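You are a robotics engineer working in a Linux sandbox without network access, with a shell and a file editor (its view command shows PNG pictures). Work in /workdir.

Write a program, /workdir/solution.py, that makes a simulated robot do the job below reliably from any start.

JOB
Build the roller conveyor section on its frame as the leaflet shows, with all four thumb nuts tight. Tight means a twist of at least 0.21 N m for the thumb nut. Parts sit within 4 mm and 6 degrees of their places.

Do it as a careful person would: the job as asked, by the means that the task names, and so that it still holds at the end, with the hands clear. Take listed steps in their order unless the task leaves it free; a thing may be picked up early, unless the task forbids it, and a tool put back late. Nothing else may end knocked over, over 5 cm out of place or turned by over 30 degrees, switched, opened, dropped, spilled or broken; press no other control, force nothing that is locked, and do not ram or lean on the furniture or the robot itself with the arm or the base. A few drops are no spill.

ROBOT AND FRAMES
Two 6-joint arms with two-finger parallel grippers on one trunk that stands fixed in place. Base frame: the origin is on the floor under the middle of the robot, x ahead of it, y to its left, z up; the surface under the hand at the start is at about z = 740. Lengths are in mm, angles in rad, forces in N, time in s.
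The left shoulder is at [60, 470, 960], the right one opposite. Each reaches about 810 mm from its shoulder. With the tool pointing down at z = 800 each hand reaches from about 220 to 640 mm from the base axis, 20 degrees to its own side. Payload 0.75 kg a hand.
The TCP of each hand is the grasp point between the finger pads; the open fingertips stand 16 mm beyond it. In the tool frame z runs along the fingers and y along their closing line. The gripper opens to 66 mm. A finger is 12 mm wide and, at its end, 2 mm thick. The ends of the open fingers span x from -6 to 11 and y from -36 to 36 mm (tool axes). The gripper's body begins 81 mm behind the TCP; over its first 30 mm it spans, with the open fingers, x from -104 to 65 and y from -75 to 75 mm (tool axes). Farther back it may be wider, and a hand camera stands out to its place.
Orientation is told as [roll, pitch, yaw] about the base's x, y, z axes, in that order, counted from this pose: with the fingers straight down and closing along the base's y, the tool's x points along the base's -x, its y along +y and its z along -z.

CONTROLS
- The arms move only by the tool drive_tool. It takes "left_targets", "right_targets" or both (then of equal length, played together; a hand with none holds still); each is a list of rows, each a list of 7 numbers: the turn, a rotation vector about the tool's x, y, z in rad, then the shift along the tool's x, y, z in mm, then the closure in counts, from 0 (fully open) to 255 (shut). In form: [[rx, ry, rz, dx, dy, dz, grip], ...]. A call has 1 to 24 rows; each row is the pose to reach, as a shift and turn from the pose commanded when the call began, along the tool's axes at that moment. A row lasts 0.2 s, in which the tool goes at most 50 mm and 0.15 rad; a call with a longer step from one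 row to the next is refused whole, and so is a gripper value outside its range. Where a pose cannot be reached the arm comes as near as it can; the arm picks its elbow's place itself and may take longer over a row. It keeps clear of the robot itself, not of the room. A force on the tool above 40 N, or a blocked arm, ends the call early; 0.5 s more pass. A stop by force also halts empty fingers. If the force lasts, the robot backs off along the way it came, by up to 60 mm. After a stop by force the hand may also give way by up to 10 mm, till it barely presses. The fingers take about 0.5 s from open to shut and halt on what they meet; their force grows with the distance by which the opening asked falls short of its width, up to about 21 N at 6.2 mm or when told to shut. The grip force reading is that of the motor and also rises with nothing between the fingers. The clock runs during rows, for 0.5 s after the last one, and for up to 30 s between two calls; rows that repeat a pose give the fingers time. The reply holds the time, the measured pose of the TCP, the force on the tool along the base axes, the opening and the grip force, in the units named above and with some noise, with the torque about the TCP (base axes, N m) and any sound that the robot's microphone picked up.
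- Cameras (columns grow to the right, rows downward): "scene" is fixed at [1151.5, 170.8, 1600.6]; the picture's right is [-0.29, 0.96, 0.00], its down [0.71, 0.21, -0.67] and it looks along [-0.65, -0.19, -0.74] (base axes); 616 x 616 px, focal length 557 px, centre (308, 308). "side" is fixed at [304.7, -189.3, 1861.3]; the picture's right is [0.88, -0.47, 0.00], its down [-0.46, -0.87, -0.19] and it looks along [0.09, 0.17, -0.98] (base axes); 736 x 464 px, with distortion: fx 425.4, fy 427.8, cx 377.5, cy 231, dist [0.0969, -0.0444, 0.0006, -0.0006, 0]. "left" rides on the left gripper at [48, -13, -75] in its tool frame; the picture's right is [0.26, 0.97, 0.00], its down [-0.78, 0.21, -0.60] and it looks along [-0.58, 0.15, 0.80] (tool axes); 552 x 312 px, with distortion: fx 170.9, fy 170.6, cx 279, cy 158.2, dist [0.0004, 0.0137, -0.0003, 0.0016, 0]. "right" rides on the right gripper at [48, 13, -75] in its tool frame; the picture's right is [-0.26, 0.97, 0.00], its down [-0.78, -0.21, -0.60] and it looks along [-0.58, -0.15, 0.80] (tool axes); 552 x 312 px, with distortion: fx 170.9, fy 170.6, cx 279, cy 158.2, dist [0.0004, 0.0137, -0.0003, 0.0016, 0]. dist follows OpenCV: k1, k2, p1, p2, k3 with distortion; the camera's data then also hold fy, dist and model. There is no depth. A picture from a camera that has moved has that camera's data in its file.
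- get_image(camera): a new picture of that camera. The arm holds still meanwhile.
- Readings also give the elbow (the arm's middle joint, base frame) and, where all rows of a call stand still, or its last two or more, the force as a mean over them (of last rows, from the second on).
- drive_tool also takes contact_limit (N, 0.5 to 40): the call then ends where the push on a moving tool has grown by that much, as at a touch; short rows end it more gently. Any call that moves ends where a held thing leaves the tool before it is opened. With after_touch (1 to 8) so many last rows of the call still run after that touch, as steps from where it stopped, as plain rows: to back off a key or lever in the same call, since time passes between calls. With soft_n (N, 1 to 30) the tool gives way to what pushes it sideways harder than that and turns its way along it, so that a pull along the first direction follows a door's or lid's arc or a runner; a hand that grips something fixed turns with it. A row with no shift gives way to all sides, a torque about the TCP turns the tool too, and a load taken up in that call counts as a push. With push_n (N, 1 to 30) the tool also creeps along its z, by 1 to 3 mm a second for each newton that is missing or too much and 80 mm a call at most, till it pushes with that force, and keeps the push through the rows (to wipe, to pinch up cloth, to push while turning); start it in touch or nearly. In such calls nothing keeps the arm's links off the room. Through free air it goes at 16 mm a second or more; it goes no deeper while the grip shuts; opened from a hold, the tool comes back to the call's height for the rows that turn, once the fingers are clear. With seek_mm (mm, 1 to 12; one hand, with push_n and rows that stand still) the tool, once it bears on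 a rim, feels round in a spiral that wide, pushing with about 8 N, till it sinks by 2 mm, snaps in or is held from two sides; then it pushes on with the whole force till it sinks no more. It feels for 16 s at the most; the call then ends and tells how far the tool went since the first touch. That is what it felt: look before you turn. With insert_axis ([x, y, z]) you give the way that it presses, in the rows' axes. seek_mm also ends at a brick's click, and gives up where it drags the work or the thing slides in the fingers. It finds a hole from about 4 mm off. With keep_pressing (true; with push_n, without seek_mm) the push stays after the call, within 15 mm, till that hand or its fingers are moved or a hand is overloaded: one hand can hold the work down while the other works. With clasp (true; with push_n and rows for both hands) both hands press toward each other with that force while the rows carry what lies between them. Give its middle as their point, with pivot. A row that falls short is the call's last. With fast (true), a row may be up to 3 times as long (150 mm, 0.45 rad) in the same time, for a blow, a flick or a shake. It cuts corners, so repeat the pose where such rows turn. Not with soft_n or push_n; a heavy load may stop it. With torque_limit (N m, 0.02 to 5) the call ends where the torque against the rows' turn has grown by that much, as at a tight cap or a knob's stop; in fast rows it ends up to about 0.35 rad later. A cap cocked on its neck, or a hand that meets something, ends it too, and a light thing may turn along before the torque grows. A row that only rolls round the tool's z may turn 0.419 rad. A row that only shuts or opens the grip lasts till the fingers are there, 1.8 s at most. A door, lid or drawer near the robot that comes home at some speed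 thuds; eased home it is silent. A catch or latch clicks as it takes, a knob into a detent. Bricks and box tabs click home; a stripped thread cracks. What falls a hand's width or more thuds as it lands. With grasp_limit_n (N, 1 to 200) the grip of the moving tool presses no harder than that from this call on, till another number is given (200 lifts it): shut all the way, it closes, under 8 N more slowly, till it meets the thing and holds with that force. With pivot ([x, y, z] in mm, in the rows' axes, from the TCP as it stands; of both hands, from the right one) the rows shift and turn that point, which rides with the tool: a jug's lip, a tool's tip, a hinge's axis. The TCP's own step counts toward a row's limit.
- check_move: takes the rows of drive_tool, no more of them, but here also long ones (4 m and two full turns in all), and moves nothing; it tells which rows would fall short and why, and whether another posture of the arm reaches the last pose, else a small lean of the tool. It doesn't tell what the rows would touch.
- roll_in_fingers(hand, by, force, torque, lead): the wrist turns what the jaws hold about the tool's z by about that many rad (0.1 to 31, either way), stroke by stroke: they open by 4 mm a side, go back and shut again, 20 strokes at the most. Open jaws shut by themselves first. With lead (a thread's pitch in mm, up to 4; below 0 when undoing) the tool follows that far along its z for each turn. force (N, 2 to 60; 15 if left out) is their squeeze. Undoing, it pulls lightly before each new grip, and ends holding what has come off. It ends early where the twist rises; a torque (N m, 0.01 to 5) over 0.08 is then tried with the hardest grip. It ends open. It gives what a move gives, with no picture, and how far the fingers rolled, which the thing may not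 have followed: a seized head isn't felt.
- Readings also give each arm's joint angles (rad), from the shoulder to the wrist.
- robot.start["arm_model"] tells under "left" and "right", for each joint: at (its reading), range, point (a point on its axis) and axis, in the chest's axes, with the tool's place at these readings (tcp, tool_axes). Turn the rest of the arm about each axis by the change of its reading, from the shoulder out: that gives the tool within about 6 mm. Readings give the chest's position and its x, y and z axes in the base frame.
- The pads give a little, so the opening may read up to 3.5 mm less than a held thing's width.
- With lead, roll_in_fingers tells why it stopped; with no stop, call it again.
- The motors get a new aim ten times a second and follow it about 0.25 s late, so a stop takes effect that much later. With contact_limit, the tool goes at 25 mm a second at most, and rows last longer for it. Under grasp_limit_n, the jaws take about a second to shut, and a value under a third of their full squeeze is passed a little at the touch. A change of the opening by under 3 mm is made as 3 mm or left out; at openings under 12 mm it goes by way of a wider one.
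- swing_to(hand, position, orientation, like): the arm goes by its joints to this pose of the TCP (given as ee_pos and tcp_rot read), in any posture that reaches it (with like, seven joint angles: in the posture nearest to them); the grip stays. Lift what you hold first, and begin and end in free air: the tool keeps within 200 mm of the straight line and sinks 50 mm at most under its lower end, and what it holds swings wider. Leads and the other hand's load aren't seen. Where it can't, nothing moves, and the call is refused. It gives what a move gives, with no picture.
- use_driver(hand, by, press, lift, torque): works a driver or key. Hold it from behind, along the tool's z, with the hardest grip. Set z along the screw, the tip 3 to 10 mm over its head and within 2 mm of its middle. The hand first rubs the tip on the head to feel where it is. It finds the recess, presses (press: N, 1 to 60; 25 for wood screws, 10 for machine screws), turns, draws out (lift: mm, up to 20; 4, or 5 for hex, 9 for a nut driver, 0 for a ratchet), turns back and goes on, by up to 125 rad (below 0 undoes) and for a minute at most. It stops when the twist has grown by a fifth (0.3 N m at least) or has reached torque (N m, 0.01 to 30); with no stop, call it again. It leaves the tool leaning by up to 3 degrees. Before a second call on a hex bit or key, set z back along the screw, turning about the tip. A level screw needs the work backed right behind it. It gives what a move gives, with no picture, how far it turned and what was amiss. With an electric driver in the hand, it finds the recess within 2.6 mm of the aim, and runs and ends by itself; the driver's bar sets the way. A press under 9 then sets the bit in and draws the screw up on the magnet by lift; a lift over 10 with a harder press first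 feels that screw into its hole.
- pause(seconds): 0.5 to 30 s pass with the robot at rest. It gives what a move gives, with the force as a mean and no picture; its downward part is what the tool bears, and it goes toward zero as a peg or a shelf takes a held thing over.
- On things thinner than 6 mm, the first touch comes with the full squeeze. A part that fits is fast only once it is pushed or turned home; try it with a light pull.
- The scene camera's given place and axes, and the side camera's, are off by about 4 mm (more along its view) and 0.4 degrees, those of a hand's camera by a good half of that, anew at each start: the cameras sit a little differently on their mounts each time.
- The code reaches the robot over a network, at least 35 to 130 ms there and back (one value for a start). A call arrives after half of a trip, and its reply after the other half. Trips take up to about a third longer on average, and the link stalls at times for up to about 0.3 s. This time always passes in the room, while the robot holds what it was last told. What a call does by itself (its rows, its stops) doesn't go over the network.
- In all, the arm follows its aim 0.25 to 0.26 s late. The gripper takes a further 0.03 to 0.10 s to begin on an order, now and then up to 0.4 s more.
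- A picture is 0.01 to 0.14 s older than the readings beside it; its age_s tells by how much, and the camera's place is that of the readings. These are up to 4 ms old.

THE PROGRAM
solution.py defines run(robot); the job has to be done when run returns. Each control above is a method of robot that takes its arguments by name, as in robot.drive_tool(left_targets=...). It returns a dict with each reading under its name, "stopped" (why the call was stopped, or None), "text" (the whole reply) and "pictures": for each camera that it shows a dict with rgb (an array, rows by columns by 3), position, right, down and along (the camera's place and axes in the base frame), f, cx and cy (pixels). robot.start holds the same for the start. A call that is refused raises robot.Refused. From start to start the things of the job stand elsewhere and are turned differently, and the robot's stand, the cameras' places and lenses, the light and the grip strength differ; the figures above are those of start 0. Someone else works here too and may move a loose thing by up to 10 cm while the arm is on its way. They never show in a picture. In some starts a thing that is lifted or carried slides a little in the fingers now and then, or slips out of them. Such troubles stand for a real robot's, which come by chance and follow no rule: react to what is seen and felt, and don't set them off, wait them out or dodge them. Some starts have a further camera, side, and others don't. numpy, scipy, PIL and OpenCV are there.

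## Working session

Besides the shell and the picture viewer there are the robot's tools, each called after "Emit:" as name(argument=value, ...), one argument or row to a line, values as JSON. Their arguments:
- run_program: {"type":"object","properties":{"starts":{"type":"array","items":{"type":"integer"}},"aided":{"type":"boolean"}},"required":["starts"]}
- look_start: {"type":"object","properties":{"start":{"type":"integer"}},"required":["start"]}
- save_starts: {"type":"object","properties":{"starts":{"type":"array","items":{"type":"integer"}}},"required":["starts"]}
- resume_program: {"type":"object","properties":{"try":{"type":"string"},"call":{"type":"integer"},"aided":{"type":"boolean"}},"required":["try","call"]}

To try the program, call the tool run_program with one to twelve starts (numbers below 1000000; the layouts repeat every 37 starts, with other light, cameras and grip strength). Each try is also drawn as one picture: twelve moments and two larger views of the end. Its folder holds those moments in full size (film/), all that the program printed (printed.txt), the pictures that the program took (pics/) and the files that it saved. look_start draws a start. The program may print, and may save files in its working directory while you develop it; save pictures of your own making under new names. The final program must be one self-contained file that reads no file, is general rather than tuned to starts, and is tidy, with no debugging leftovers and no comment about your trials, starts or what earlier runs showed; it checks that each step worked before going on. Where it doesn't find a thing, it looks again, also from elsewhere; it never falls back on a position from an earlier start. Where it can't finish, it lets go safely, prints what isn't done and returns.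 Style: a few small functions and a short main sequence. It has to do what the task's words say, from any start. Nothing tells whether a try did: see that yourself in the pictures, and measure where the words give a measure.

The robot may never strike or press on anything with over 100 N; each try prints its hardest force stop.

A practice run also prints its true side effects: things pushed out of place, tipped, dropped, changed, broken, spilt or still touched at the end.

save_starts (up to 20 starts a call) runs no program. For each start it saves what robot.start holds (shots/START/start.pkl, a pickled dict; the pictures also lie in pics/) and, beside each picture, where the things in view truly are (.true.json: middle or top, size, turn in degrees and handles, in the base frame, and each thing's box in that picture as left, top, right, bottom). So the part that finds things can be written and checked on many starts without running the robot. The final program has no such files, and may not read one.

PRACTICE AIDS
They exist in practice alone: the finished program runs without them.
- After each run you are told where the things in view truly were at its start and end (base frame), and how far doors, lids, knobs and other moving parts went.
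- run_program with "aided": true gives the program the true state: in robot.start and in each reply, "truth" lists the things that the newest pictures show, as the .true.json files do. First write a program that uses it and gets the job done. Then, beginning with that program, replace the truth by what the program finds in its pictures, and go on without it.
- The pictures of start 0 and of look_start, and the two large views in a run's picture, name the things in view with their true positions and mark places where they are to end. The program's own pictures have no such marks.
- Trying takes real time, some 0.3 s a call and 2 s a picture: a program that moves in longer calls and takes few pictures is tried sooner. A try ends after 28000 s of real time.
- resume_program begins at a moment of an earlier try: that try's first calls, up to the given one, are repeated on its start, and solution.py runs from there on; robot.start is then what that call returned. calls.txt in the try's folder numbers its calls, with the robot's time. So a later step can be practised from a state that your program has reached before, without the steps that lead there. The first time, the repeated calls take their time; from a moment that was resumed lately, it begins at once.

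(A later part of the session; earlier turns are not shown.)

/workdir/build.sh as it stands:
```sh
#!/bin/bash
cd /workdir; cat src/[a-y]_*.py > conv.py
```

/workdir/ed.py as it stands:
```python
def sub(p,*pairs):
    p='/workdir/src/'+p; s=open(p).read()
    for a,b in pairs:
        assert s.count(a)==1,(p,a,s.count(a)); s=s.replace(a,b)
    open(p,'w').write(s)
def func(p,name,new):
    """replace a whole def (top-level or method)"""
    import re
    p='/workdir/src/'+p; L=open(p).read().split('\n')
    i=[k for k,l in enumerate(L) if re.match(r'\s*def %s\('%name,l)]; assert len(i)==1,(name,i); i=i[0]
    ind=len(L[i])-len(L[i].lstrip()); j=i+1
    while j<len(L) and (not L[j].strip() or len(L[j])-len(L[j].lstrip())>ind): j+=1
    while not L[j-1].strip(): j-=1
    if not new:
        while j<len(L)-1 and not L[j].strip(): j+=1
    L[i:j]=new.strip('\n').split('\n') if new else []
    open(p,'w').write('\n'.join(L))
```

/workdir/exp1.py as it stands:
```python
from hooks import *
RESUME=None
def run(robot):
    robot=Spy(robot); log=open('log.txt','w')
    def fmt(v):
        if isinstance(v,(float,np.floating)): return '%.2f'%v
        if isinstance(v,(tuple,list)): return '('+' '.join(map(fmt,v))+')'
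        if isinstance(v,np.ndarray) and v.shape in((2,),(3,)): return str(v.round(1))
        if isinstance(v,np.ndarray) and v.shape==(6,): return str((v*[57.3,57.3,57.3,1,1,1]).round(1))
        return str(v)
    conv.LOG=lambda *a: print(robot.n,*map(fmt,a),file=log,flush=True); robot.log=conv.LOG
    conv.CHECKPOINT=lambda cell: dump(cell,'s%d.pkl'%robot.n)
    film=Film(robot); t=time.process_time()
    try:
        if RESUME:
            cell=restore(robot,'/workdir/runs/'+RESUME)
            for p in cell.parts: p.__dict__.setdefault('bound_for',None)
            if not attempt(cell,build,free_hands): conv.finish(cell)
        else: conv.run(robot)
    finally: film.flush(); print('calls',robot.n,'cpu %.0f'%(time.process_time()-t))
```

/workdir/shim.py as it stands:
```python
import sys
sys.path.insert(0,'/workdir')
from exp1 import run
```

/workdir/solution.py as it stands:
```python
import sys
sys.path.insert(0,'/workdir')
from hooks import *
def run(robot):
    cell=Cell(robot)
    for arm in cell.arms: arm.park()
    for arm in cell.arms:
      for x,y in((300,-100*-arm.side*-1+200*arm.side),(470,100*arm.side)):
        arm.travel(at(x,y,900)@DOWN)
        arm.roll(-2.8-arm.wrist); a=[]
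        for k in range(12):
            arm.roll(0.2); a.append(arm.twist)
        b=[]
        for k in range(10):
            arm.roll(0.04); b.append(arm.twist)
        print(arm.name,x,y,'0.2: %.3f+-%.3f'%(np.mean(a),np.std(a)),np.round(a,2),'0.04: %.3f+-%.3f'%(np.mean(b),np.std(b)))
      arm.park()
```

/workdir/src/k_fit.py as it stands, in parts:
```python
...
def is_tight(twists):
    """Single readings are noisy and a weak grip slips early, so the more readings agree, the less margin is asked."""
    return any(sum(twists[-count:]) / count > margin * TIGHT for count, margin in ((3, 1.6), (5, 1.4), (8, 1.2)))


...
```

Emit:
run_program(
  starts=[46,51],
)

```text
start 46: the program ran to its end; ended at 104 s after 108 calls; force stops 0; side effects: none; picture: runs/048_start46/film.png
truly, at the start (base frame, mm): steel roller middle [343.0, 295.0, 761.0], turned 0.0 degrees; steel roller middle [451.0, 295.0, 761.0], turned 180.0 degrees; steel roller middle [499.0, 295.0, 761.0], turned 0.0 degrees; brake roller middle [395.0, 295.0, 761.0], turned 0.0 degrees; steel roller middle [603.0, 295.0, 761.0], turned 0.0 degrees; brake roller middle [551.0, 295.0, 761.0], turned 0.0 degrees; end stop middle [520.0, -365.0, 789.0], turned -90.0 degrees; guide bar middle [459.0, -219.0, 748.0], turned 4.0 degrees; guide bar middle [471.0, -304.0, 748.0], turned -5.0 degrees; thumb nut middle [311.0, 106.0, 748.0], turned 157.0 degrees; thumb nut middle [326.0, 25.0, 748.0], turned 10.0 degrees; thumb nut middle [294.0, -71.0, 748.0], turned 68.0 degrees; thumb nut middle [340.0, -141.0, 748.0], turned -170.0 degrees; conveyor frame middle [500.0, 0.0, 777.0], turned -90.0 degrees
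truly, at the end (base frame, mm): steel roller middle [343.0, 295.0, 761.0], turned 0.0 degrees; steel roller middle [451.0, 295.0, 761.0], turned 180.0 degrees; steel roller middle [499.0, 295.0, 761.0], turned 0.0 degrees; brake roller middle [395.0, 295.0, 761.0], turned 0.0 degrees; steel roller middle [603.0, 295.0, 761.0], turned 0.0 degrees; brake roller middle [551.0, 295.0, 761.0], turned 0.0 degrees; end stop middle [520.0, -365.0, 789.0], turned -90.0 degrees; guide bar middle [459.0, -219.0, 748.0], turned 4.0 degrees; guide bar middle [471.0, -304.0, 748.0], turned -5.0 degrees; thumb nut middle [311.0, 106.0, 748.0], turned 157.0 degrees; thumb nut middle [326.0, 25.0, 748.0], turned 10.0 degrees; thumb nut middle [294.0, -71.0, 748.0], turned 68.0 degrees; thumb nut middle [340.0, -141.0, 748.0], turned -170.0 degrees
left 300 100 0.2: 0.008+-0.017 [-0.01  0.    0.02 -0.02  0.    0.02  0.02 -0.01  0.03  0.02  0.03 -0.01] 0.04: 0.018+-0.029
left 470 100 0.2: 0.006+-0.017 [-0.03  0.02  0.02  0.    0.01  0.02 -0.01  0.02  0.03 -0.01  0.   -0.01] 0.04: 0.017+-0.018
right 300 -100 0.2: 0.027+-0.042 [ 0.06  0.06  0.02 -0.01  0.02  0.05 -0.03  0.07  0.03  0.05 -0.07  0.07] 0.04: 0.014+-0.035
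right 470 -100 0.2: 0.012+-0.018 [-0.    0.01  0.02  0.03  0.01  0.03  0.05 -0.   -0.    0.02  0.   -0.02] 0.04: 0.025+-0.014

start 51: the program ran to its end; ended at 110 s after 108 calls; force stops 0; side effects: none; picture: runs/048_start51/film.png
truly, at the start (base frame, mm): steel roller middle [393.0, 295.0, 761.0], turned 0.0 degrees; steel roller middle [501.0, 295.0, 761.0], turned 180.0 degrees; steel roller middle [549.0, 295.0, 761.0], turned 0.0 degrees; brake roller middle [445.0, 295.0, 761.0], turned 0.0 degrees; steel roller middle [653.0, 295.0, 761.0], turned 0.0 degrees; brake roller middle [601.0, 295.0, 761.0], turned 0.0 degrees; end stop middle [570.0, -365.0, 789.0], turned -90.0 degrees; guide bar middle [606.0, -225.0, 748.0], turned 1.0 degrees; guide bar middle [579.0, -292.0, 748.0], turned -177.0 degrees; thumb nut middle [405.0, -36.0, 748.0], turned 78.0 degrees; thumb nut middle [339.0, 268.0, 748.0], turned -82.0 degrees; thumb nut middle [384.0, 154.0, 748.0], turned 126.0 degrees; thumb nut middle [386.0, 27.0, 748.0], turned -170.0 degrees; conveyor frame middle [550.0, 0.0, 777.0], turned -90.0 degrees
truly, at the end (base frame, mm): steel roller middle [393.0, 295.0, 761.0], turned 0.0 degrees; steel roller middle [501.0, 295.0, 761.0], turned 180.0 degrees; steel roller middle [549.0, 295.0, 761.0], turned 0.0 degrees; brake roller middle [445.0, 295.0, 761.0], turned 0.0 degrees; steel roller middle [653.0, 295.0, 761.0], turned 0.0 degrees; brake roller middle [601.0, 295.0, 761.0], turned 0.0 degrees; end stop middle [570.0, -365.0, 789.0], turned -90.0 degrees; guide bar middle [606.0, -225.0, 748.0], turned 1.0 degrees; guide bar middle [579.0, -292.0, 748.0], turned -177.0 degrees; thumb nut middle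 [405.0, -36.0, 748.0], turned 78.0 degrees; thumb nut middle [339.0, 268.0, 748.0], turned -82.0 degrees; thumb nut middle [384.0, 154.0, 748.0], turned 126.0 degrees; thumb nut middle [386.0, 27.0, 748.0], turned -170.0 degrees
left 300 100 0.2: -0.002+-0.046 [-0.03 -0.07  0.07 -0.05  0.06  0.   -0.02  0.04 -0.03 -0.06  0.04  0.02] 0.04: 0.001+-0.022
left 470 100 0.2: 0.009+-0.023 [ 0.01 -0.01  0.06  0.02  0.02  0.03 -0.04  0.    0.01  0.   -0.01  0.01] 0.04: 0.015+-0.022
right 300 -100 0.2: -0.008+-0.022 [-0.01 -0.02 -0.03 -0.    0.03 -0.02 -0.03  0.01 -0.01  0.01  0.02 -0.05] 0.04: 0.013+-0.024
right 470 -100 0.2: 0.007+-0.018 [-0.    0.03  0.03  0.01 -0.01 -0.01  0.02  0.02 -0.01  0.02  0.02 -0.03] 0.04: 0.013+-0.021
```

```bash
cd /workdir; python3 - <<'E'
from ed import *
sub('k_fit.py',("((3, 1.6), (5, 1.4), (8, 1.2))","((3, 1.6), (6, 1.4), (10, 1.15))"))
E
./build.sh; cp shim.py solution.py; cat > rep.sh <<'E'
#!/bin/bash
# dev: short report of a batch
for d in /workdir/runs/$1_*; do echo == $(basename $d) $(tail -1 $d/printed.txt); grep -e TROUBLE -e unsettled -e SOUND -e seek -e STOP $d/log.txt | grep -v 'sank and bears' | cut -c1-120 | head -${2:-10}
python3 - $d/log.txt <<'P'
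import sys,re
n=0;out=[]
for l in open(sys.argv[1]):
    w=l.split()
    if len(w)<2: continue
    if w[1]=='touch': n+=1
    if w[1]=='catch':
        v=[float(x) for x in re.findall(r'-?\d+\.\d*',l)]; out.append('t%d %.1f>%.1f'%(n,v[2],v[5])); n=0
    if w[1]=='tighten':
        i=w.index('|'); t=[float(x) for x in w[2:i]]; out.append('n%d %.2f+%s w%s;'%(len(t),max(sum(t[k:k+3])/3 for k in range(len(t))),w[i+1],w[i+3][:4]))
print('  ',' '.join(out))
P
done; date
E
```

```text
(no output)
```

Emit:
run_program(
  starts=[55,56,57,59,60,61,62,63,64,65,66,67],
  aided=true,
)

```text
start 55: the program ran to its end; ended at 1533 s after 930 calls; force stops 0; side effects: none; picture: runs/049_start55/film.png
truly, at the start (base frame, mm): steel roller middle [393.0, 295.0, 761.0], turned 0.0 degrees; steel roller middle [501.0, 295.0, 761.0], turned 180.0 degrees; steel roller middle [549.0, 295.0, 761.0], turned 0.0 degrees; brake roller middle [445.0, 295.0, 761.0], turned 0.0 degrees; steel roller middle [653.0, 295.0, 761.0], turned 0.0 degrees; brake roller middle [601.0, 295.0, 761.0], turned 0.0 degrees; end stop middle [570.0, -365.0, 789.0], turned -90.0 degrees; guide bar middle [651.0, -229.0, 748.0], turned 171.0 degrees; guide bar middle [531.0, -470.0, 748.0], turned 23.0 degrees; thumb nut middle [377.0, 99.0, 748.0], turned -151.0 degrees; thumb nut middle [372.0, -24.0, 748.0], turned 149.0 degrees; thumb nut middle [356.0, 155.0, 748.0], turned 94.0 degrees; thumb nut middle [384.0, -129.0, 748.0], turned 51.0 degrees; conveyor frame middle [550.0, 0.0, 777.0], turned -90.0 degrees
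truly, at the end (base frame, mm): steel roller middle [542.0, 34.0, 780.0], turned 90.0 degrees; steel roller middle [544.0, 84.0, 780.0], turned -90.0 degrees; steel roller middle [544.0, -66.0, 780.0], turned -90.0 degrees; brake roller middle [541.0, -116.0, 780.0], turned 90.0 degrees; steel roller middle [544.0, 134.0, 780.0], turned -90.0 degrees; brake roller middle [542.0, -16.0, 780.0], turned 90.0 degrees; end stop middle [544.0, -153.0, 791.0], turned -90.0 degrees; guide bar middle [454.0, 0.0, 796.0], turned -90.0 degrees; guide bar middle [632.0, 0.0, 796.0], turned -90.0 degrees; thumb nut middle [631.0, 109.0, 812.0], turned -6.0 degrees; thumb nut middle [632.0, -111.0, 812.0], turned -113.0 degrees; thumb nut middle [453.0, 109.0, 812.0], turned -149.0 degrees; thumb nut middle [454.0, -111.0, 812.0], turned -153.0 degrees
Setback: the guide bar has been moved
calls 930 cpu 63

start 56: the program ran to its end; ended at 1471 s after 859 calls; force stops 0; side effects: none; picture: runs/049_start56/film.png
truly, at the start (base frame, mm): steel roller middle [393.0, 295.0, 761.0], turned 0.0 degrees; steel roller middle [501.0, 295.0, 761.0], turned 180.0 degrees; steel roller middle [549.0, 295.0, 761.0], turned 0.0 degrees; brake roller middle [445.0, 295.0, 761.0], turned 0.0 degrees; steel roller middle [653.0, 295.0, 761.0], turned 0.0 degrees; brake roller middle [601.0, 295.0, 761.0], turned 0.0 degrees; end stop middle [570.0, -365.0, 789.0], turned -90.0 degrees; guide bar middle [534.0, -215.0, 748.0], turned 0.0 degrees; guide bar middle [609.0, -308.0, 748.0], turned 4.0 degrees; thumb nut middle [412.0, 68.0, 748.0], turned 167.0 degrees; thumb nut middle [374.0, -114.0, 748.0], turned -50.0 degrees; thumb nut middle [407.0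, 2.0, 748.0], turned -84.0 degrees; thumb nut middle [351.0, 33.0, 748.0], turned -37.0 degrees; conveyor frame middle [550.0, 0.0, 777.0], turned -90.0 degrees
truly, at the end (base frame, mm): steel roller middle [539.0, 35.0, 780.0], turned 90.0 degrees; steel roller middle [538.0, 85.0, 780.0], turned -90.0 degrees; steel roller middle [539.0, -65.0, 780.0], turned 90.0 degrees; brake roller middle [538.0, -115.0, 780.0], turned 90.0 degrees; steel roller middle [539.0, 135.0, 780.0], turned -90.0 degrees; brake roller middle [539.0, -15.0, 780.0], turned 90.0 degrees; end stop middle [539.0, -152.0, 791.0], turned -90.0 degrees; guide bar middle [450.0, 0.0, 796.0], turned -90.0 degrees; guide bar middle [628.0, 1.0, 796.0], turned -90.0 degrees; thumb nut middle [449.0, 110.0, 812.0], turned -100.0 degrees; thumb nut middle [627.0, -110.0, 812.0], turned 76.0 degrees; thumb nut middle [449.0, -110.0, 812.0], turned 21.0 degrees; thumb nut middle [627.0, 110.0, 812.0], turned 115.0 degrees
calls 859 cpu 53

start 57: the program ran to its end; ended at 1561 s after 915 calls; force stops 0; side effects: none; picture: runs/049_start57/film.png
truly, at the start (base frame, mm): steel roller middle [393.0, 295.0, 761.0], turned 0.0 degrees; steel roller middle [501.0, 295.0, 761.0], turned 180.0 degrees; steel roller middle [549.0, 295.0, 761.0], turned 0.0 degrees; brake roller middle [445.0, 295.0, 761.0], turned 0.0 degrees; steel roller middle [653.0, 295.0, 761.0], turned 0.0 degrees; brake roller middle [601.0, 295.0, 761.0], turned 0.0 degrees; end stop middle [570.0, -365.0, 789.0], turned -90.0 degrees; guide bar middle [549.0, -228.0, 748.0], turned -1.0 degrees; guide bar middle [562.0, -305.0, 748.0], turned 8.0 degrees; thumb nut middle [408.0, -81.0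, 748.0], turned -5.0 degrees; thumb nut middle [398.0, -161.0, 748.0], turned -50.0 degrees; thumb nut middle [400.0, 3.0, 748.0], turned -19.0 degrees; thumb nut middle [364.0, 67.0, 748.0], turned -175.0 degrees; conveyor frame middle [550.0, 0.0, 777.0], turned -90.0 degrees
truly, at the end (base frame, mm): steel roller middle [543.0, 35.0, 780.0], turned 90.0 degrees; steel roller middle [544.0, 85.0, 780.0], turned -90.0 degrees; steel roller middle [542.0, -65.0, 780.0], turned 90.0 degrees; brake roller middle [540.0, -114.0, 780.0], turned -90.0 degrees; steel roller middle [545.0, 135.0, 780.0], turned 90.0 degrees; brake roller middle [544.0, -15.0, 780.0], turned 90.0 degrees; end stop middle [542.0, -151.0, 791.0], turned -90.0 degrees; guide bar middle [453.0, 1.0, 796.0], turned -90.0 degrees; guide bar middle [631.0, 0.0, 796.0], turned -90.0 degrees; thumb nut middle [630.0, -110.0, 812.0], turned 169.0 degrees; thumb nut middle [452.0, -109.0, 812.0], turned 91.0 degrees; thumb nut middle [632.0, 110.0, 812.0], turned 173.0 degrees; thumb nut middle [454.0, 111.0, 812.0], turned -51.0 degrees
Setback: the thumb nut has slid too far in the fingers
calls 915 cpu 57

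start 59: the program ran to its end; ended at 1585 s after 926 calls; force stops 0; side effects: none; picture: runs/049_start59/film.png
truly, at the start (base frame, mm): steel roller middle [343.0, 345.0, 761.0], turned 0.0 degrees; steel roller middle [451.0, 345.0, 761.0], turned 180.0 degrees; steel roller middle [499.0, 345.0, 761.0], turned 0.0 degrees; brake roller middle [395.0, 345.0, 761.0], turned 0.0 degrees; steel roller middle [603.0, 345.0, 761.0], turned 0.0 degrees; brake roller middle [551.0, 345.0, 761.0], turned 0.0 degrees; end stop middle [520.0, -315.0, 789.0], turned -90.0 degrees; guide bar middle [547.0, -433.0, 748.0], turned 162.0 degrees; guide bar middle [500.0, -231.0, 748.0], turned -4.0 degrees; thumb nut middle [325.0, 56.0, 748.0], turned 147.0 degrees; thumb nut middle [302.0, 115.0, 748.0], turned 61.0 degrees; thumb nut middle [353.0, -32.0, 748.0], turned -174.0 degrees; thumb nut middle [342.0, -171.0, 748.0], turned -167.0 degrees; conveyor frame middle [500.0, 50.0, 777.0], turned -90.0 degrees
truly, at the end (base frame, mm): steel roller middle [494.0, 82.0, 780.0], turned 89.0 degrees; steel roller middle [494.0, 132.0, 780.0], turned -91.0 degrees; steel roller middle [493.0, -18.0, 780.0], turned 89.0 degrees; brake roller middle [491.0, -68.0, 780.0], turned 89.0 degrees; steel roller middle [495.0, 182.0, 780.0], turned 89.0 degrees; brake roller middle [493.0, 32.0, 780.0], turned 89.0 degrees; end stop middle [491.0, -105.0, 791.0], turned -91.0 degrees; guide bar middle [582.0, 45.0, 796.0], turned 89.0 degrees; guide bar middle [405.0, 49.0, 796.0], turned -91.0 degrees; thumb nut middle [584.0, 156.0, 812.0], turned -58.0 degrees; thumb nut middle [406.0, 159.0, 812.0], turned -144.0 degrees; thumb nut middle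 [402.0, -61.0, 812.0], turned 135.0 degrees; thumb nut middle [580.0, -64.0, 812.0], turned -52.0 degrees
calls 926 cpu 50

start 60: the program ran to its end; ended at 1470 s after 887 calls; force stops 0; side effects: none; picture: runs/049_start60/film.png
truly, at the start (base frame, mm): steel roller middle [443.0, 245.0, 761.0], turned 0.0 degrees; steel roller middle [551.0, 245.0, 761.0], turned 180.0 degrees; steel roller middle [599.0, 245.0, 761.0], turned 0.0 degrees; brake roller middle [495.0, 245.0, 761.0], turned 0.0 degrees; steel roller middle [703.0, 245.0, 761.0], turned 0.0 degrees; brake roller middle [651.0, 245.0, 761.0], turned 0.0 degrees; end stop middle [620.0, -415.0, 789.0], turned -90.0 degrees; guide bar middle [566.0, -259.0, 748.0], turned -1.0 degrees; guide bar middle [716.0, -332.0, 748.0], turned 174.0 degrees; thumb nut middle [429.0, -51.0, 748.0], turned -100.0 degrees; thumb nut middle [445.0, 100.0, 748.0], turned 111.0 degrees; thumb nut middle [458.0, -105.0, 748.0], turned -142.0 degrees; thumb nut middle [425.0, 11.0, 748.0], turned -7.0 degrees; conveyor frame middle [600.0, -50.0, 777.0], turned -90.0 degrees
truly, at the end (base frame, mm): steel roller middle [595.0, -12.0, 780.0], turned -90.0 degrees; steel roller middle [594.0, 38.0, 780.0], turned -90.0 degrees; steel roller middle [593.0, -112.0, 780.0], turned -90.0 degrees; brake roller middle [592.0, -61.0, 780.0], turned -90.0 degrees; steel roller middle [594.0, 88.0, 780.0], turned -90.0 degrees; brake roller middle [593.0, -161.0, 780.0], turned -90.0 degrees; end stop middle [593.0, -199.0, 791.0], turned -90.0 degrees; guide bar middle [505.0, -47.0, 796.0], turned -90.0 degrees; guide bar middle [682.0, -45.0, 796.0], turned -90.0 degrees; thumb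 nut middle [683.0, -156.0, 812.0], turned 52.0 degrees; thumb nut middle [504.0, 63.0, 812.0], turned -121.0 degrees; thumb nut middle [505.0, -157.0, 812.0], turned 54.0 degrees; thumb nut middle [682.0, 64.0, 812.0], turned 81.0 degrees
calls 887 cpu 56

start 61: the program ran to its end; ended at 1576 s after 893 calls; force stops 0; side effects: none; picture: runs/049_start61/film.png
truly, at the start (base frame, mm): steel roller middle [343.0, 345.0, 761.0], turned 0.0 degrees; steel roller middle [451.0, 345.0, 761.0], turned 180.0 degrees; steel roller middle [499.0, 345.0, 761.0], turned 0.0 degrees; brake roller middle [395.0, 345.0, 761.0], turned 0.0 degrees; steel roller middle [603.0, 345.0, 761.0], turned 0.0 degrees; brake roller middle [551.0, 345.0, 761.0], turned 0.0 degrees; end stop middle [520.0, -315.0, 789.0], turned -90.0 degrees; guide bar middle [509.0, -177.0, 748.0], turned 0.0 degrees; guide bar middle [574.0, -402.0, 748.0], turned 2.0 degrees; thumb nut middle [308.0, 62.0, 748.0], turned 175.0 degrees; thumb nut middle [326.0, 142.0, 748.0], turned 167.0 degrees; thumb nut middle [310.0, -88.0, 748.0], turned 152.0 degrees; thumb nut middle [339.0, -15.0, 748.0], turned 29.0 degrees; conveyor frame middle [500.0, 50.0, 777.0], turned -90.0 degrees; conveyor leaflet middle [760.0, 172.0, 873.0], turned -88.0 degrees
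truly, at the end (base frame, mm): steel roller middle [492.0, 82.0, 780.0], turned 89.0 degrees; steel roller middle [495.0, 133.0, 780.0], turned -91.0 degrees; steel roller middle [492.0, -18.0, 780.0], turned 89.0 degrees; brake roller middle [491.0, -68.0, 780.0], turned 89.0 degrees; steel roller middle [495.0, 182.0, 780.0], turned 89.0 degrees; brake roller middle [491.0, 32.0, 780.0], turned 89.0 degrees; end stop middle [490.0, -104.0, 791.0], turned -91.0 degrees; guide bar middle [403.0, 49.0, 796.0], turned -91.0 degrees; guide bar middle [581.0, 48.0, 796.0], turned -91.0 degrees; thumb nut middle [582.0, 157.0, 812.0], turned -30.0 degrees; thumb nut middle [404.0, 159.0, 812.0], turned -71.0 degrees; thumb nut middle [401.0, -61.0, 812.0], turned -65.0 degrees; thumb nut middle [579.0, -63.0, 812.0], turned 144.0 degrees
calls 893 cpu 49

start 62: the program ran to its end; ended at 1403 s after 837 calls; force stops 0; side effects: none; picture: runs/049_start62/film.png
truly, at the start (base frame, mm): steel roller middle [393.0, 395.0, 761.0], turned 0.0 degrees; steel roller middle [501.0, 395.0, 761.0], turned 180.0 degrees; steel roller middle [549.0, 395.0, 761.0], turned 0.0 degrees; brake roller middle [445.0, 395.0, 761.0], turned 0.0 degrees; steel roller middle [653.0, 395.0, 761.0], turned 0.0 degrees; brake roller middle [601.0, 395.0, 761.0], turned 0.0 degrees; end stop middle [570.0, -265.0, 789.0], turned -90.0 degrees; guide bar middle [561.0, -148.0, 748.0], turned -10.0 degrees; guide bar middle [509.0, -354.0, 748.0], turned 8.0 degrees; thumb nut middle [378.0, 248.0, 748.0], turned -144.0 degrees; thumb nut middle [350.0, 169.0, 748.0], turned 8.0 degrees; thumb nut middle [353.0, -57.0, 748.0], turned -44.0 degrees; thumb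 nut middle [352.0, 48.0, 748.0], turned 19.0 degrees; conveyor frame middle [550.0, 100.0, 777.0], turned -90.0 degrees
truly, at the end (base frame, mm): steel roller middle [543.0, 133.0, 780.0], turned 89.0 degrees; steel roller middle [544.0, 183.0, 780.0], turned -91.0 degrees; steel roller middle [541.0, 33.0, 780.0], turned 89.0 degrees; brake roller middle [541.0, -17.0, 780.0], turned 89.0 degrees; steel roller middle [545.0, 233.0, 780.0], turned 89.0 degrees; brake roller middle [543.0, 83.0, 780.0], turned 89.0 degrees; end stop middle [541.0, -53.0, 791.0], turned -91.0 degrees; guide bar middle [454.0, 101.0, 796.0], turned 89.0 degrees; guide bar middle [631.0, 97.0, 796.0], turned -91.0 degrees; thumb nut middle [455.0, 210.0, 812.0], turned -33.0 degrees; thumb nut middle [633.0, 207.0, 812.0], turned 148.0 degrees; thumb nut middle [452.0, -10.0, 812.0], turned 84.0 degrees; thumb nut middle [630.0, -13.0, 812.0], turned -166.0 degrees
calls 837 cpu 47

start 63: the program ran to its end; ended at 1478 s after 888 calls; force stops 0; side effects: none; picture: runs/049_start63/film.png
truly, at the start (base frame, mm): steel roller middle [343.0, 295.0, 761.0], turned 0.0 degrees; steel roller middle [451.0, 295.0, 761.0], turned 180.0 degrees; steel roller middle [499.0, 295.0, 761.0], turned 0.0 degrees; brake roller middle [395.0, 295.0, 761.0], turned 0.0 degrees; steel roller middle [603.0, 295.0, 761.0], turned 0.0 degrees; brake roller middle [551.0, 295.0, 761.0], turned 0.0 degrees; end stop middle [520.0, -365.0, 789.0], turned -90.0 degrees; guide bar middle [560.0, -476.0, 748.0], turned -11.0 degrees; guide bar middle [450.0, -264.0, 748.0], turned 154.0 degrees; thumb nut middle [321.0, 124.0, 748.0], turned -61.0 degrees; thumb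 nut middle [271.0, -21.0, 748.0], turned 36.0 degrees; thumb nut middle [341.0, 23.0, 748.0], turned -26.0 degrees; thumb nut middle [345.0, -77.0, 748.0], turned 158.0 degrees; conveyor frame middle [500.0, 0.0, 777.0], turned -90.0 degrees
truly, at the end (base frame, mm): steel roller middle [494.0, 32.0, 780.0], turned 90.0 degrees; steel roller middle [495.0, 82.0, 780.0], turned -90.0 degrees; steel roller middle [494.0, -68.0, 780.0], turned -90.0 degrees; brake roller middle [492.0, -118.0, 780.0], turned 90.0 degrees; steel roller middle [497.0, 132.0, 780.0], turned 90.0 degrees; brake roller middle [496.0, -18.0, 780.0], turned 90.0 degrees; end stop middle [493.0, -155.0, 791.0], turned -90.0 degrees; guide bar middle [582.0, -3.0, 796.0], turned -90.0 degrees; guide bar middle [405.0, -3.0, 796.0], turned 89.0 degrees; thumb nut middle [446.0, 439.0, 748.0], turned -1.0 degrees; thumb nut middle [428.0, -541.0, 748.0], turned -26.0 degrees; thumb nut middle [445.0, 528.0, 748.0], turned 34.0 degrees; thumb nut middle [405.0, -112.0, 812.0], turned 43.0 degrees
Setback: the right arm was stopped: stopped in row 6 (right hand): the held thing left the tool; the commanded pose is now the measured one
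Setback: the hand was disturbed as it turned a thumb nut
Setback: the thumb nut has been moved
Setback: the thumb nut has been moved
Setback: not found: thumb nut
Setback: not found: thumb nut
Not done: thumb nut to the stud at -89, -110; thumb nut to the stud at +89, -110; thumb nut to the stud at -89, +110; thumb nut to the stud at +89, +110
calls 888 cpu 96

start 64: the program ran to its end; ended at 2068 s after 1253 calls; force stops 6, the hardest at 41 N; side effects: lane frame is still touched; picture: runs/049_start64/film.png
truly, at the start (base frame, mm): steel roller middle [443.0, 345.0, 761.0], turned 0.0 degrees; steel roller middle [551.0, 345.0, 761.0], turned 180.0 degrees; steel roller middle [599.0, 345.0, 761.0], turned 0.0 degrees; brake roller middle [495.0, 345.0, 761.0], turned 0.0 degrees; steel roller middle [703.0, 345.0, 761.0], turned 0.0 degrees; brake roller middle [651.0, 345.0, 761.0], turned 0.0 degrees; end stop middle [620.0, -315.0, 789.0], turned -90.0 degrees; guide bar middle [610.0, -235.0, 748.0], turned 175.0 degrees; guide bar middle [577.0, -396.0, 748.0], turned 176.0 degrees; thumb nut middle [437.0, 221.0, 748.0], turned 100.0 degrees; thumb nut middle [400.0, -183.0, 748.0], turned 146.0 degrees; thumb nut middle [445.0, -19.0, 748.0], turned 105.0 degrees; thumb nut middle [420.0, -103.0, 748.0], turned -177.0 degrees; conveyor frame middle [600.0, 50.0, 777.0], turned -90.0 degrees
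truly, at the end (base frame, mm): steel roller middle [419.0, 74.0, 778.0], turned 86.0 degrees; steel roller middle [420.0, 124.0, 778.0], turned -86.0 degrees; steel roller middle [419.0, -27.0, 778.0], turned 86.0 degrees; brake roller middle [418.0, -77.0, 778.0], turned 85.0 degrees; steel roller middle [420.0, 174.0, 778.0], turned -86.0 degrees; brake roller middle [419.0, 24.0, 778.0], turned -86.0 degrees; end stop middle [418.0, -113.0, 789.0], turned -90.0 degrees; guide bar middle [330.0, 39.0, 793.0], turned 90.0 degrees; guide bar middle [508.0, 40.0, 796.0], turned 90.0 degrees; thumb nut middle [329.0, 149.0, 809.0], turned -145.0 degrees; thumb nut middle [329.0, -71.0, 809.0], turned -72.0 degrees; thumb nut middle [507.0, 149.0, 813.0], turned -156.0 degrees; thumb nut middle [507.0, -71.0, 813.0], turned -54.0 degrees; conveyor frame middle [419.0, 39.0, 775.0], turned -90.0 degrees
Setback: the arms were stopped: stopped in row 6 (right hand): the force on the tool passed its limit at 40 N (the readings are from after the stop); the commanded pose is now the measured one
Setback: the arms were stopped: stopped in row 6 (right hand): the force on the tool passed its limit at 40 N (the readings are from after the stop); the commanded pose is now the measured one
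Setback: the arms were stopped: stopped in row 6 (left hand): the force on the tool passed its limit at 41 N (the readings are from after the stop); the commanded pose is now the measured one
Setback: the arms were stopped: stopped in row 6 (right hand): the force on the tool passed its limit at 40 N (the readings are from after the stop); the commanded pose is now the measured one
Setback: the arms were stopped: stopped in row 6 (left hand): the force on the tool passed its limit at 40 N (the readings are from after the stop); the commanded pose is now the measured one
Setback: the arms were stopped: stopped in row 6 (left hand): the force on the tool passed its limit at 40 N (the readings are from after the stop); the commanded pose is now the measured one
Not done: 
calls 1253 cpu 79

start 65: the program ran to its end; ended at 1423 s after 857 calls; force stops 0; side effects: none; picture: runs/049_start65/film.png
truly, at the start (base frame, mm): steel roller middle [393.0, 345.0, 761.0], turned 0.0 degrees; steel roller middle [501.0, 345.0, 761.0], turned 180.0 degrees; steel roller middle [549.0, 345.0, 761.0], turned 0.0 degrees; brake roller middle [445.0, 345.0, 761.0], turned 0.0 degrees; steel roller middle [653.0, 345.0, 761.0], turned 0.0 degrees; brake roller middle [601.0, 345.0, 761.0], turned 0.0 degrees; end stop middle [570.0, -315.0, 789.0], turned -90.0 degrees; guide bar middle [492.0, -407.0, 748.0], turned 21.0 degrees; guide bar middle [474.0, -216.0, 748.0], turned 165.0 degrees; thumb nut middle [411.0, 476.0, 748.0], turned -145.0 degrees; thumb nut middle [376.0, -114.0, 748.0], turned -76.0 degrees; thumb nut middle [410.0, -52.0, 748.0], turned -13.0 degrees; thumb nut middle [352.0, 65.0, 748.0], turned 96.0 degrees; conveyor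 frame middle [550.0, 50.0, 777.0], turned -90.0 degrees
truly, at the end (base frame, mm): steel roller middle [542.0, 84.0, 780.0], turned 89.0 degrees; steel roller middle [544.0, 134.0, 780.0], turned -91.0 degrees; steel roller middle [541.0, -16.0, 780.0], turned 89.0 degrees; brake roller middle [541.0, -66.0, 780.0], turned 89.0 degrees; steel roller middle [544.0, 184.0, 780.0], turned 89.0 degrees; brake roller middle [542.0, 34.0, 780.0], turned 89.0 degrees; end stop middle [541.0, -103.0, 791.0], turned -91.0 degrees; guide bar middle [631.0, 49.0, 796.0], turned -91.0 degrees; guide bar middle [454.0, 51.0, 796.0], turned 89.0 degrees; thumb nut middle [455.0, 160.0, 812.0], turned -68.0 degrees; thumb nut middle [452.0, -60.0, 812.0], turned 82.0 degrees; thumb nut middle [630.0, -62.0, 812.0], turned 148.0 degrees; thumb nut middle [633.0, 158.0, 812.0], turned -105.0 degrees
calls 857 cpu 49

start 66: the program ran to its end; ended at 1014 s after 581 calls; force stops 6, the hardest at 40 N; side effects: none; picture: runs/049_start66/film.png
truly, at the start (base frame, mm): steel roller middle [293.0, 395.0, 761.0], turned 0.0 degrees; steel roller middle [401.0, 395.0, 761.0], turned 180.0 degrees; steel roller middle [449.0, 395.0, 761.0], turned 0.0 degrees; brake roller middle [345.0, 395.0, 761.0], turned 0.0 degrees; steel roller middle [553.0, 395.0, 761.0], turned 0.0 degrees; brake roller middle [501.0, 395.0, 761.0], turned 0.0 degrees; end stop middle [470.0, -265.0, 789.0], turned -90.0 degrees; guide bar middle [429.0, -111.0, 748.0], turned -2.0 degrees; guide bar middle [555.0, -182.0, 748.0], turned -174.0 degrees; thumb nut middle [239.0, 127.0, 748.0], turned -167.0 degrees; thumb nut middle [241.0, 278.0, 748.0], turned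 -145.0 degrees; thumb nut middle [232.0, 208.0, 748.0], turned 70.0 degrees; thumb nut middle [296.0, 119.0, 748.0], turned 18.0 degrees; conveyor frame middle [450.0, 100.0, 777.0], turned -90.0 degrees; conveyor leaflet middle [735.0, 93.0, 873.0], turned -101.0 degrees
truly, at the end (base frame, mm): steel roller middle [388.0, 119.0, 780.0], turned 80.0 degrees; steel roller middle [371.0, 21.0, 780.0], turned -100.0 degrees; steel roller middle [354.0, -79.0, 780.0], turned 80.0 degrees; brake roller middle [361.0, -29.0, 780.0], turned 80.0 degrees; steel roller middle [380.0, 69.0, 780.0], turned 80.0 degrees; brake roller middle [345.0, -128.0, 780.0], turned 80.0 degrees; end stop middle [340.0, -164.0, 791.0], turned -100.0 degrees; guide bar middle [278.0, 1.0, 796.0], turned 80.0 degrees; guide bar middle [402.0, -33.0, 803.0], turned -73.0 degrees; thumb nut middle [435.0, -444.0, 748.0], turned 179.0 degrees; thumb nut middle [429.0, 555.0, 748.0], turned -117.0 degrees; thumb nut middle [402.0, 635.0, 748.0], turned 101.0 degrees; thumb nut middle [416.0, -354.0, 748.0], turned 18.0 degrees; conveyor frame middle [364.0, -14.0, 777.0], turned -100.0 degrees; conveyor leaflet middle [591.0, 236.0, 808.0], turned -102.0 degrees
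Setback: the thumb nut is not where it was
Setback: the thumb nut has been moved
Setback: the right arm was stopped: stopped in row 6 (right hand): the arm was blocked; the commanded pose is now the measured one
Setback: the right arm was stopped: stopped in row 3 (right hand): the force on the tool passed its limit at 40 N (the readings are from after the stop); the commanded pose is now the measured one
Setback: the right arm was stopped: stopped in row 5 (right hand): the force on the tool passed its limit at 40 N (the readings are from after the stop); the commanded pose is now the measured one
Setback: the right arm was stopped: stopped in row 5 (right hand): the force on the tool passed its limit at 40 N (the readings are from after the stop); the commanded pose is now the measured one
Setback: the right arm was stopped: stopped in row 4 (right hand): the force on the tool passed its limit at 40 N (the readings are from after the stop); the commanded pose is now the measured one
Setback: the right arm was stopped: stopped in row 4 (right hand): the force on the tool passed its limit at 40 N (the readings are from after the stop); the commanded pose is now the measured one
Setback: the right arm was stopped: stopped in row 6 (right hand): the arm was blocked; the commanded pose is now the measured one
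Setback: the right arm was stopped: stopped in row 3 (right hand): the force on the tool passed its limit at 40 N (the readings are from after the stop); the commanded pose is now the measured one
Setback: the right arm was stopped: stopped in row 6 (right hand): the held thing left the tool; the commanded pose is now the measured one
Setback: the frame is not where it was
Not done: thumb nut to the stud at -89, -110; thumb nut to the stud at +89, -110; thumb nut to the stud at -89, +110; thumb nut to the stud at +89, +110
calls 581 cpu 73

start 67: the program ran to its end; ended at 1864 s after 1125 calls; force stops 0; side effects: none; picture: runs/049_start67/film.png
truly, at the start (base frame, mm): steel roller middle [393.0, 245.0, 761.0], turned 0.0 degrees; steel roller middle [501.0, 245.0, 761.0], turned 180.0 degrees; steel roller middle [549.0, 245.0, 761.0], turned 0.0 degrees; brake roller middle [445.0, 245.0, 761.0], turned 0.0 degrees; steel roller middle [653.0, 245.0, 761.0], turned 0.0 degrees; brake roller middle [601.0, 245.0, 761.0], turned 0.0 degrees; end stop middle [570.0, -415.0, 789.0], turned -90.0 degrees; guide bar middle [540.0, -265.0, 748.0], turned 3.0 degrees; guide bar middle [582.0, -347.0, 748.0], turned -9.0 degrees; thumb nut middle [372.0, 97.0, 748.0], turned -21.0 degrees; thumb nut middle [326.0, -136.0, 748.0], turned 81.0 degrees; thumb nut middle [363.0, -72.0, 748.0], turned 35.0 degrees; thumb nut middle [349.0, -218.0, 748.0], turned 1.0 degrees; conveyor frame middle [550.0, -50.0, 777.0], turned -90.0 degrees
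truly, at the end (base frame, mm): steel roller middle [542.0, -16.0, 780.0], turned 90.0 degrees; steel roller middle [541.0, 34.0, 780.0], turned -90.0 degrees; steel roller middle [543.0, -115.0, 780.0], turned -90.0 degrees; brake roller middle [541.0, -166.0, 780.0], turned -90.0 degrees; steel roller middle [543.0, 84.0, 780.0], turned -90.0 degrees; brake roller middle [541.0, -65.0, 780.0], turned 90.0 degrees; end stop middle [542.0, -202.0, 791.0], turned -90.0 degrees; guide bar middle [454.0, -50.0, 796.0], turned -90.0 degrees; guide bar middle [631.0, -50.0, 796.0], turned -90.0 degrees; thumb nut middle [452.0, 60.0, 812.0], turned 123.0 degrees; thumb nut middle [632.0, -159.0, 812.0], turned -144.0 degrees; thumb nut middle [630.0, 61.0, 812.0], turned -93.0 degrees; thumb nut middle [454.0, -160.0, 812.0], turned 148.0 degrees
Setback: the thumb nut has been moved
Setback: the arms were stopped: stopped in row 8 (right hand): the held thing left the tool; the commanded pose is now the measured one
Setback: the arms were stopped: stopped in row 13 (right hand): the held thing left the tool; the commanded pose is now the measured one
calls 1125 cpu 91
```

```bash
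cd /workdir; ./rep.sh 049 0; echo; awk '$1>=480' runs/049_start63/log.txt | grep -v -e seated | cut -c1-170 | head -90
```

```text
== 049_start55 calls 930 cpu 63
   t3 6.6>5.1 n10 0.34+0.04 w28.1; t3 6.1>4.8 n12 0.35+0.00 w28.1; t3 5.9>5.1 n11 0.39+0.06 w28.1; t4 6.0>5.1 n11 0.38+0.04 w28.1;
== 049_start56 calls 859 cpu 53
   t3 6.1>4.5 n12 0.37+0.04 w28.1; t3 6.4>4.8 n11 0.37+0.05 w28.5; t3 6.1>4.9 n14 0.35+0.04 w28.1; t3 6.4>5.0 n12 0.37+0.03 w28.1;
== 049_start57 calls 915 cpu 57
   t3 5.9>4.6 n11 0.34+0.00 w28.3; t3 6.4>5.2 n11 0.35+0.03 w29.0; t3 6.2>5.0 n11 0.36+0.02 w28.0; t4 6.2>4.7 n12 0.36+0.02 w28.3;
== 049_start59 calls 926 cpu 50
   t4 6.0>3.2 n37 0.34+-0.01 w28.8; t3 6.1>5.0 n16 0.31+0.02 w27.5; t3 5.6>4.1 n12 0.35+0.05 w28.5; t6 6.0>4.5 n13 0.31+0.05 w28.8;
== 049_start60 calls 887 cpu 56
   t3 6.3>4.7 n13 0.39+0.01 w27.9; t3 6.5>5.0 n11 0.34+-0.00 w28.2; t3 6.6>5.1 n14 0.35+0.02 w27.9; t4 6.7>5.3 n12 0.35+0.03 w27.9;
== 049_start61 calls 893 cpu 49
   t3 6.2>5.0 n10 0.36+0.08 w28.1; t3 6.5>5.2 n10 0.36+0.03 w28.8; t4 6.1>4.9 n11 0.36+0.01 w28.8; t4 6.2>5.1 n11 0.34+0.03 w28.1;
== 049_start62 calls 837 cpu 47
   t3 6.4>4.9 n11 0.34+0.03 w28.2; t3 6.1>4.9 n11 0.34+0.03 w28.2; t3 6.1>5.0 n11 0.34+0.01 w28.2; t3 6.2>5.2 n11 0.37+0.03 w28.2;
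== 049_start63 calls 888 cpu 96
   t3 6.9>5.1
== 049_start64 calls 1253 cpu 79
   t6 5.8>4.0 n14 0.38+0.00 w28.1; t3 6.6>4.7 n11 0.35+0.05 w28.1; t3 6.4>4.1 n10 0.35+0.00 w28.0; t4 6.2>4.5 n12 0.34+0.04 w28.1;
== 049_start65 calls 857 cpu 49
   t3 6.1>4.8 n11 0.40+0.03 w28.2; t3 6.2>4.9 n14 0.34+0.04 w28.2; t3 6.2>4.6 n12 0.34+0.04 w28.2; t3 6.3>4.9 n12 0.35+0.06 w28.2;
== 049_start66 calls 581 cpu 73
   
== 049_start67 calls 1125 cpu 91
   t8 4.1>2.5 n13 0.32+0.02 w28.7; t3 6.6>4.9 n14 0.31+0.02 w28.4; t3 6.1>4.5 n20 0.30+0.06 w29.0; t7 6.1>-0.0 n17 0.28+0.02 w27.7;
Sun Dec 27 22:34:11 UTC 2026

480 line [ 0.1 -0.5 32.7] 0.87
481 lower 18.00 [-1.4 -1.8 16.3]
482 lower 6.50 [-0.1 -0.6  5.4]
483 lower -5.00 [ 0.2 -0.6 -1.1]
511 slide [385. -90.] [ 0.   0.  -0.7  2.9 -3.6  0. ] (33.00 33.00)
512 slide [385. -90.] [ 0.   0.  -0.6  2.4 -1.6  0. ] (33.00 33.00)
513 slide [385. -90.] [ 0.   0.  -0.6  2.1 -1.2  0. ] (33.00 33.00)
514 slide [385. -90.] [ 0.   0.  -0.4  1.5 -0.   0. ] (33.00 33.00)
526 FIT guide bar [89.  0.] right 6.1 0.00 [-8.5  0.  12. ]
530 sight guide bar 1.00 [-0.  -0.   0.   0.7  0.1 -0.3]
533 still guide bar 1.00 [-0.   0.  -0.1 -0.8  0.3 -0.1]
547 slip? (0.96 91) (0.96 91) [-0.  -0.9 -0.2  1.1  0.   0.3] [ 0. -0. -0.  0.  0. -0.]
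547 held True (0.99 67) [-0.  -0.4  0.   0.6 -0.1  0. ] [0.6 0.1 0.  0.5 0.1 0.3]
552 line [ 0.7  0.5 32.8] 0.87
553 lower 18.00 [-0.6  0.1 16.2]
554 lower 6.50 [-0.6 -0.8  4.6]
555 lower -5.00 [-0.6  0.3 -0.5]
562 FIT thumb nut [ -89. -110.] right 2.2 0.00 [ 0.   0.  11.5]
566 sight thumb nut 0.65 [-0.   0.   0.   0.1 -0.5 -0. ]
571 still thumb nut 0.53 [-0.  -0.  -0.  -0.3  0.2 -0. ]
580 slip? (0.45 28) (0.55 34) [ 0.  -0.4  0.   0.4 -0.  -0.5] [-0.   5.7 -0.  -0.6  0.4  0.9]
580 held False (0.44 27) [ 0.  -0.  -0.   0.3 -0.  -0.4] [0.1 0.1 0.1 0.5 0.2 0.7]
582 line [ 0.4  0.3 18. ] 2.04
583 touch [ 2.7 -4.8] [ 5.1 -3.5  8.1]
584 touch [-2.7  4.8] [-2.   5.5  8. ]
584 gauged [ 0.  -0.  -0.   0.1  0.1 -0.6] [0.9 0.5] [1.5 1. ]
585 touch [-1.5 -1. ] [-0.6 -1.1  6.9]
586 catch [-0.6 -1.1  6.9] [-0.8  0.6  5.1]
588 TRUTH thumb nut [ 299. -192.  817.] 24.00 48
589 TRUTH thumb nut [ 302. -208.  817.] 95.00 52
597 STOP drive_tool stopped in row 8 (right hand): the held thing left the tool; the commanded pose is now the
597 TROUBLE the hand was disturbed as it turned a thumb nut
641 FIT thumb nut [ -89. -110.] right 2.0 0.00 [ 0.   0.  11.5]
644 sight thumb nut 0.53 [ 0.  -0.   0.  -1.7 -1.2 -0. ]
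647 still thumb nut 0.11 [-0.   0.   0.   0.4  0.1  0. ]
647 TROUBLE the thumb nut has been moved
687 FIT thumb nut [ -89. -110.] right 2.0 0.00 [ 0.   0.  11.5]
690 sight thumb nut 0.61 [-0.   0.   0.  -1.6 -1.2 -0. ]
693 still thumb nut 0.14 [ 0.  -0.  -0.  -0.3 -0.3  0. ]
693 TROUBLE the thumb nut has been moved
777 TROUBLE not found: thumb nut
850 TROUBLE not found: thumb nut
874 slide [497.4   2.7] [0.  0.  0.3 6.2 3.3 0. ] (33.00 33.00)
```

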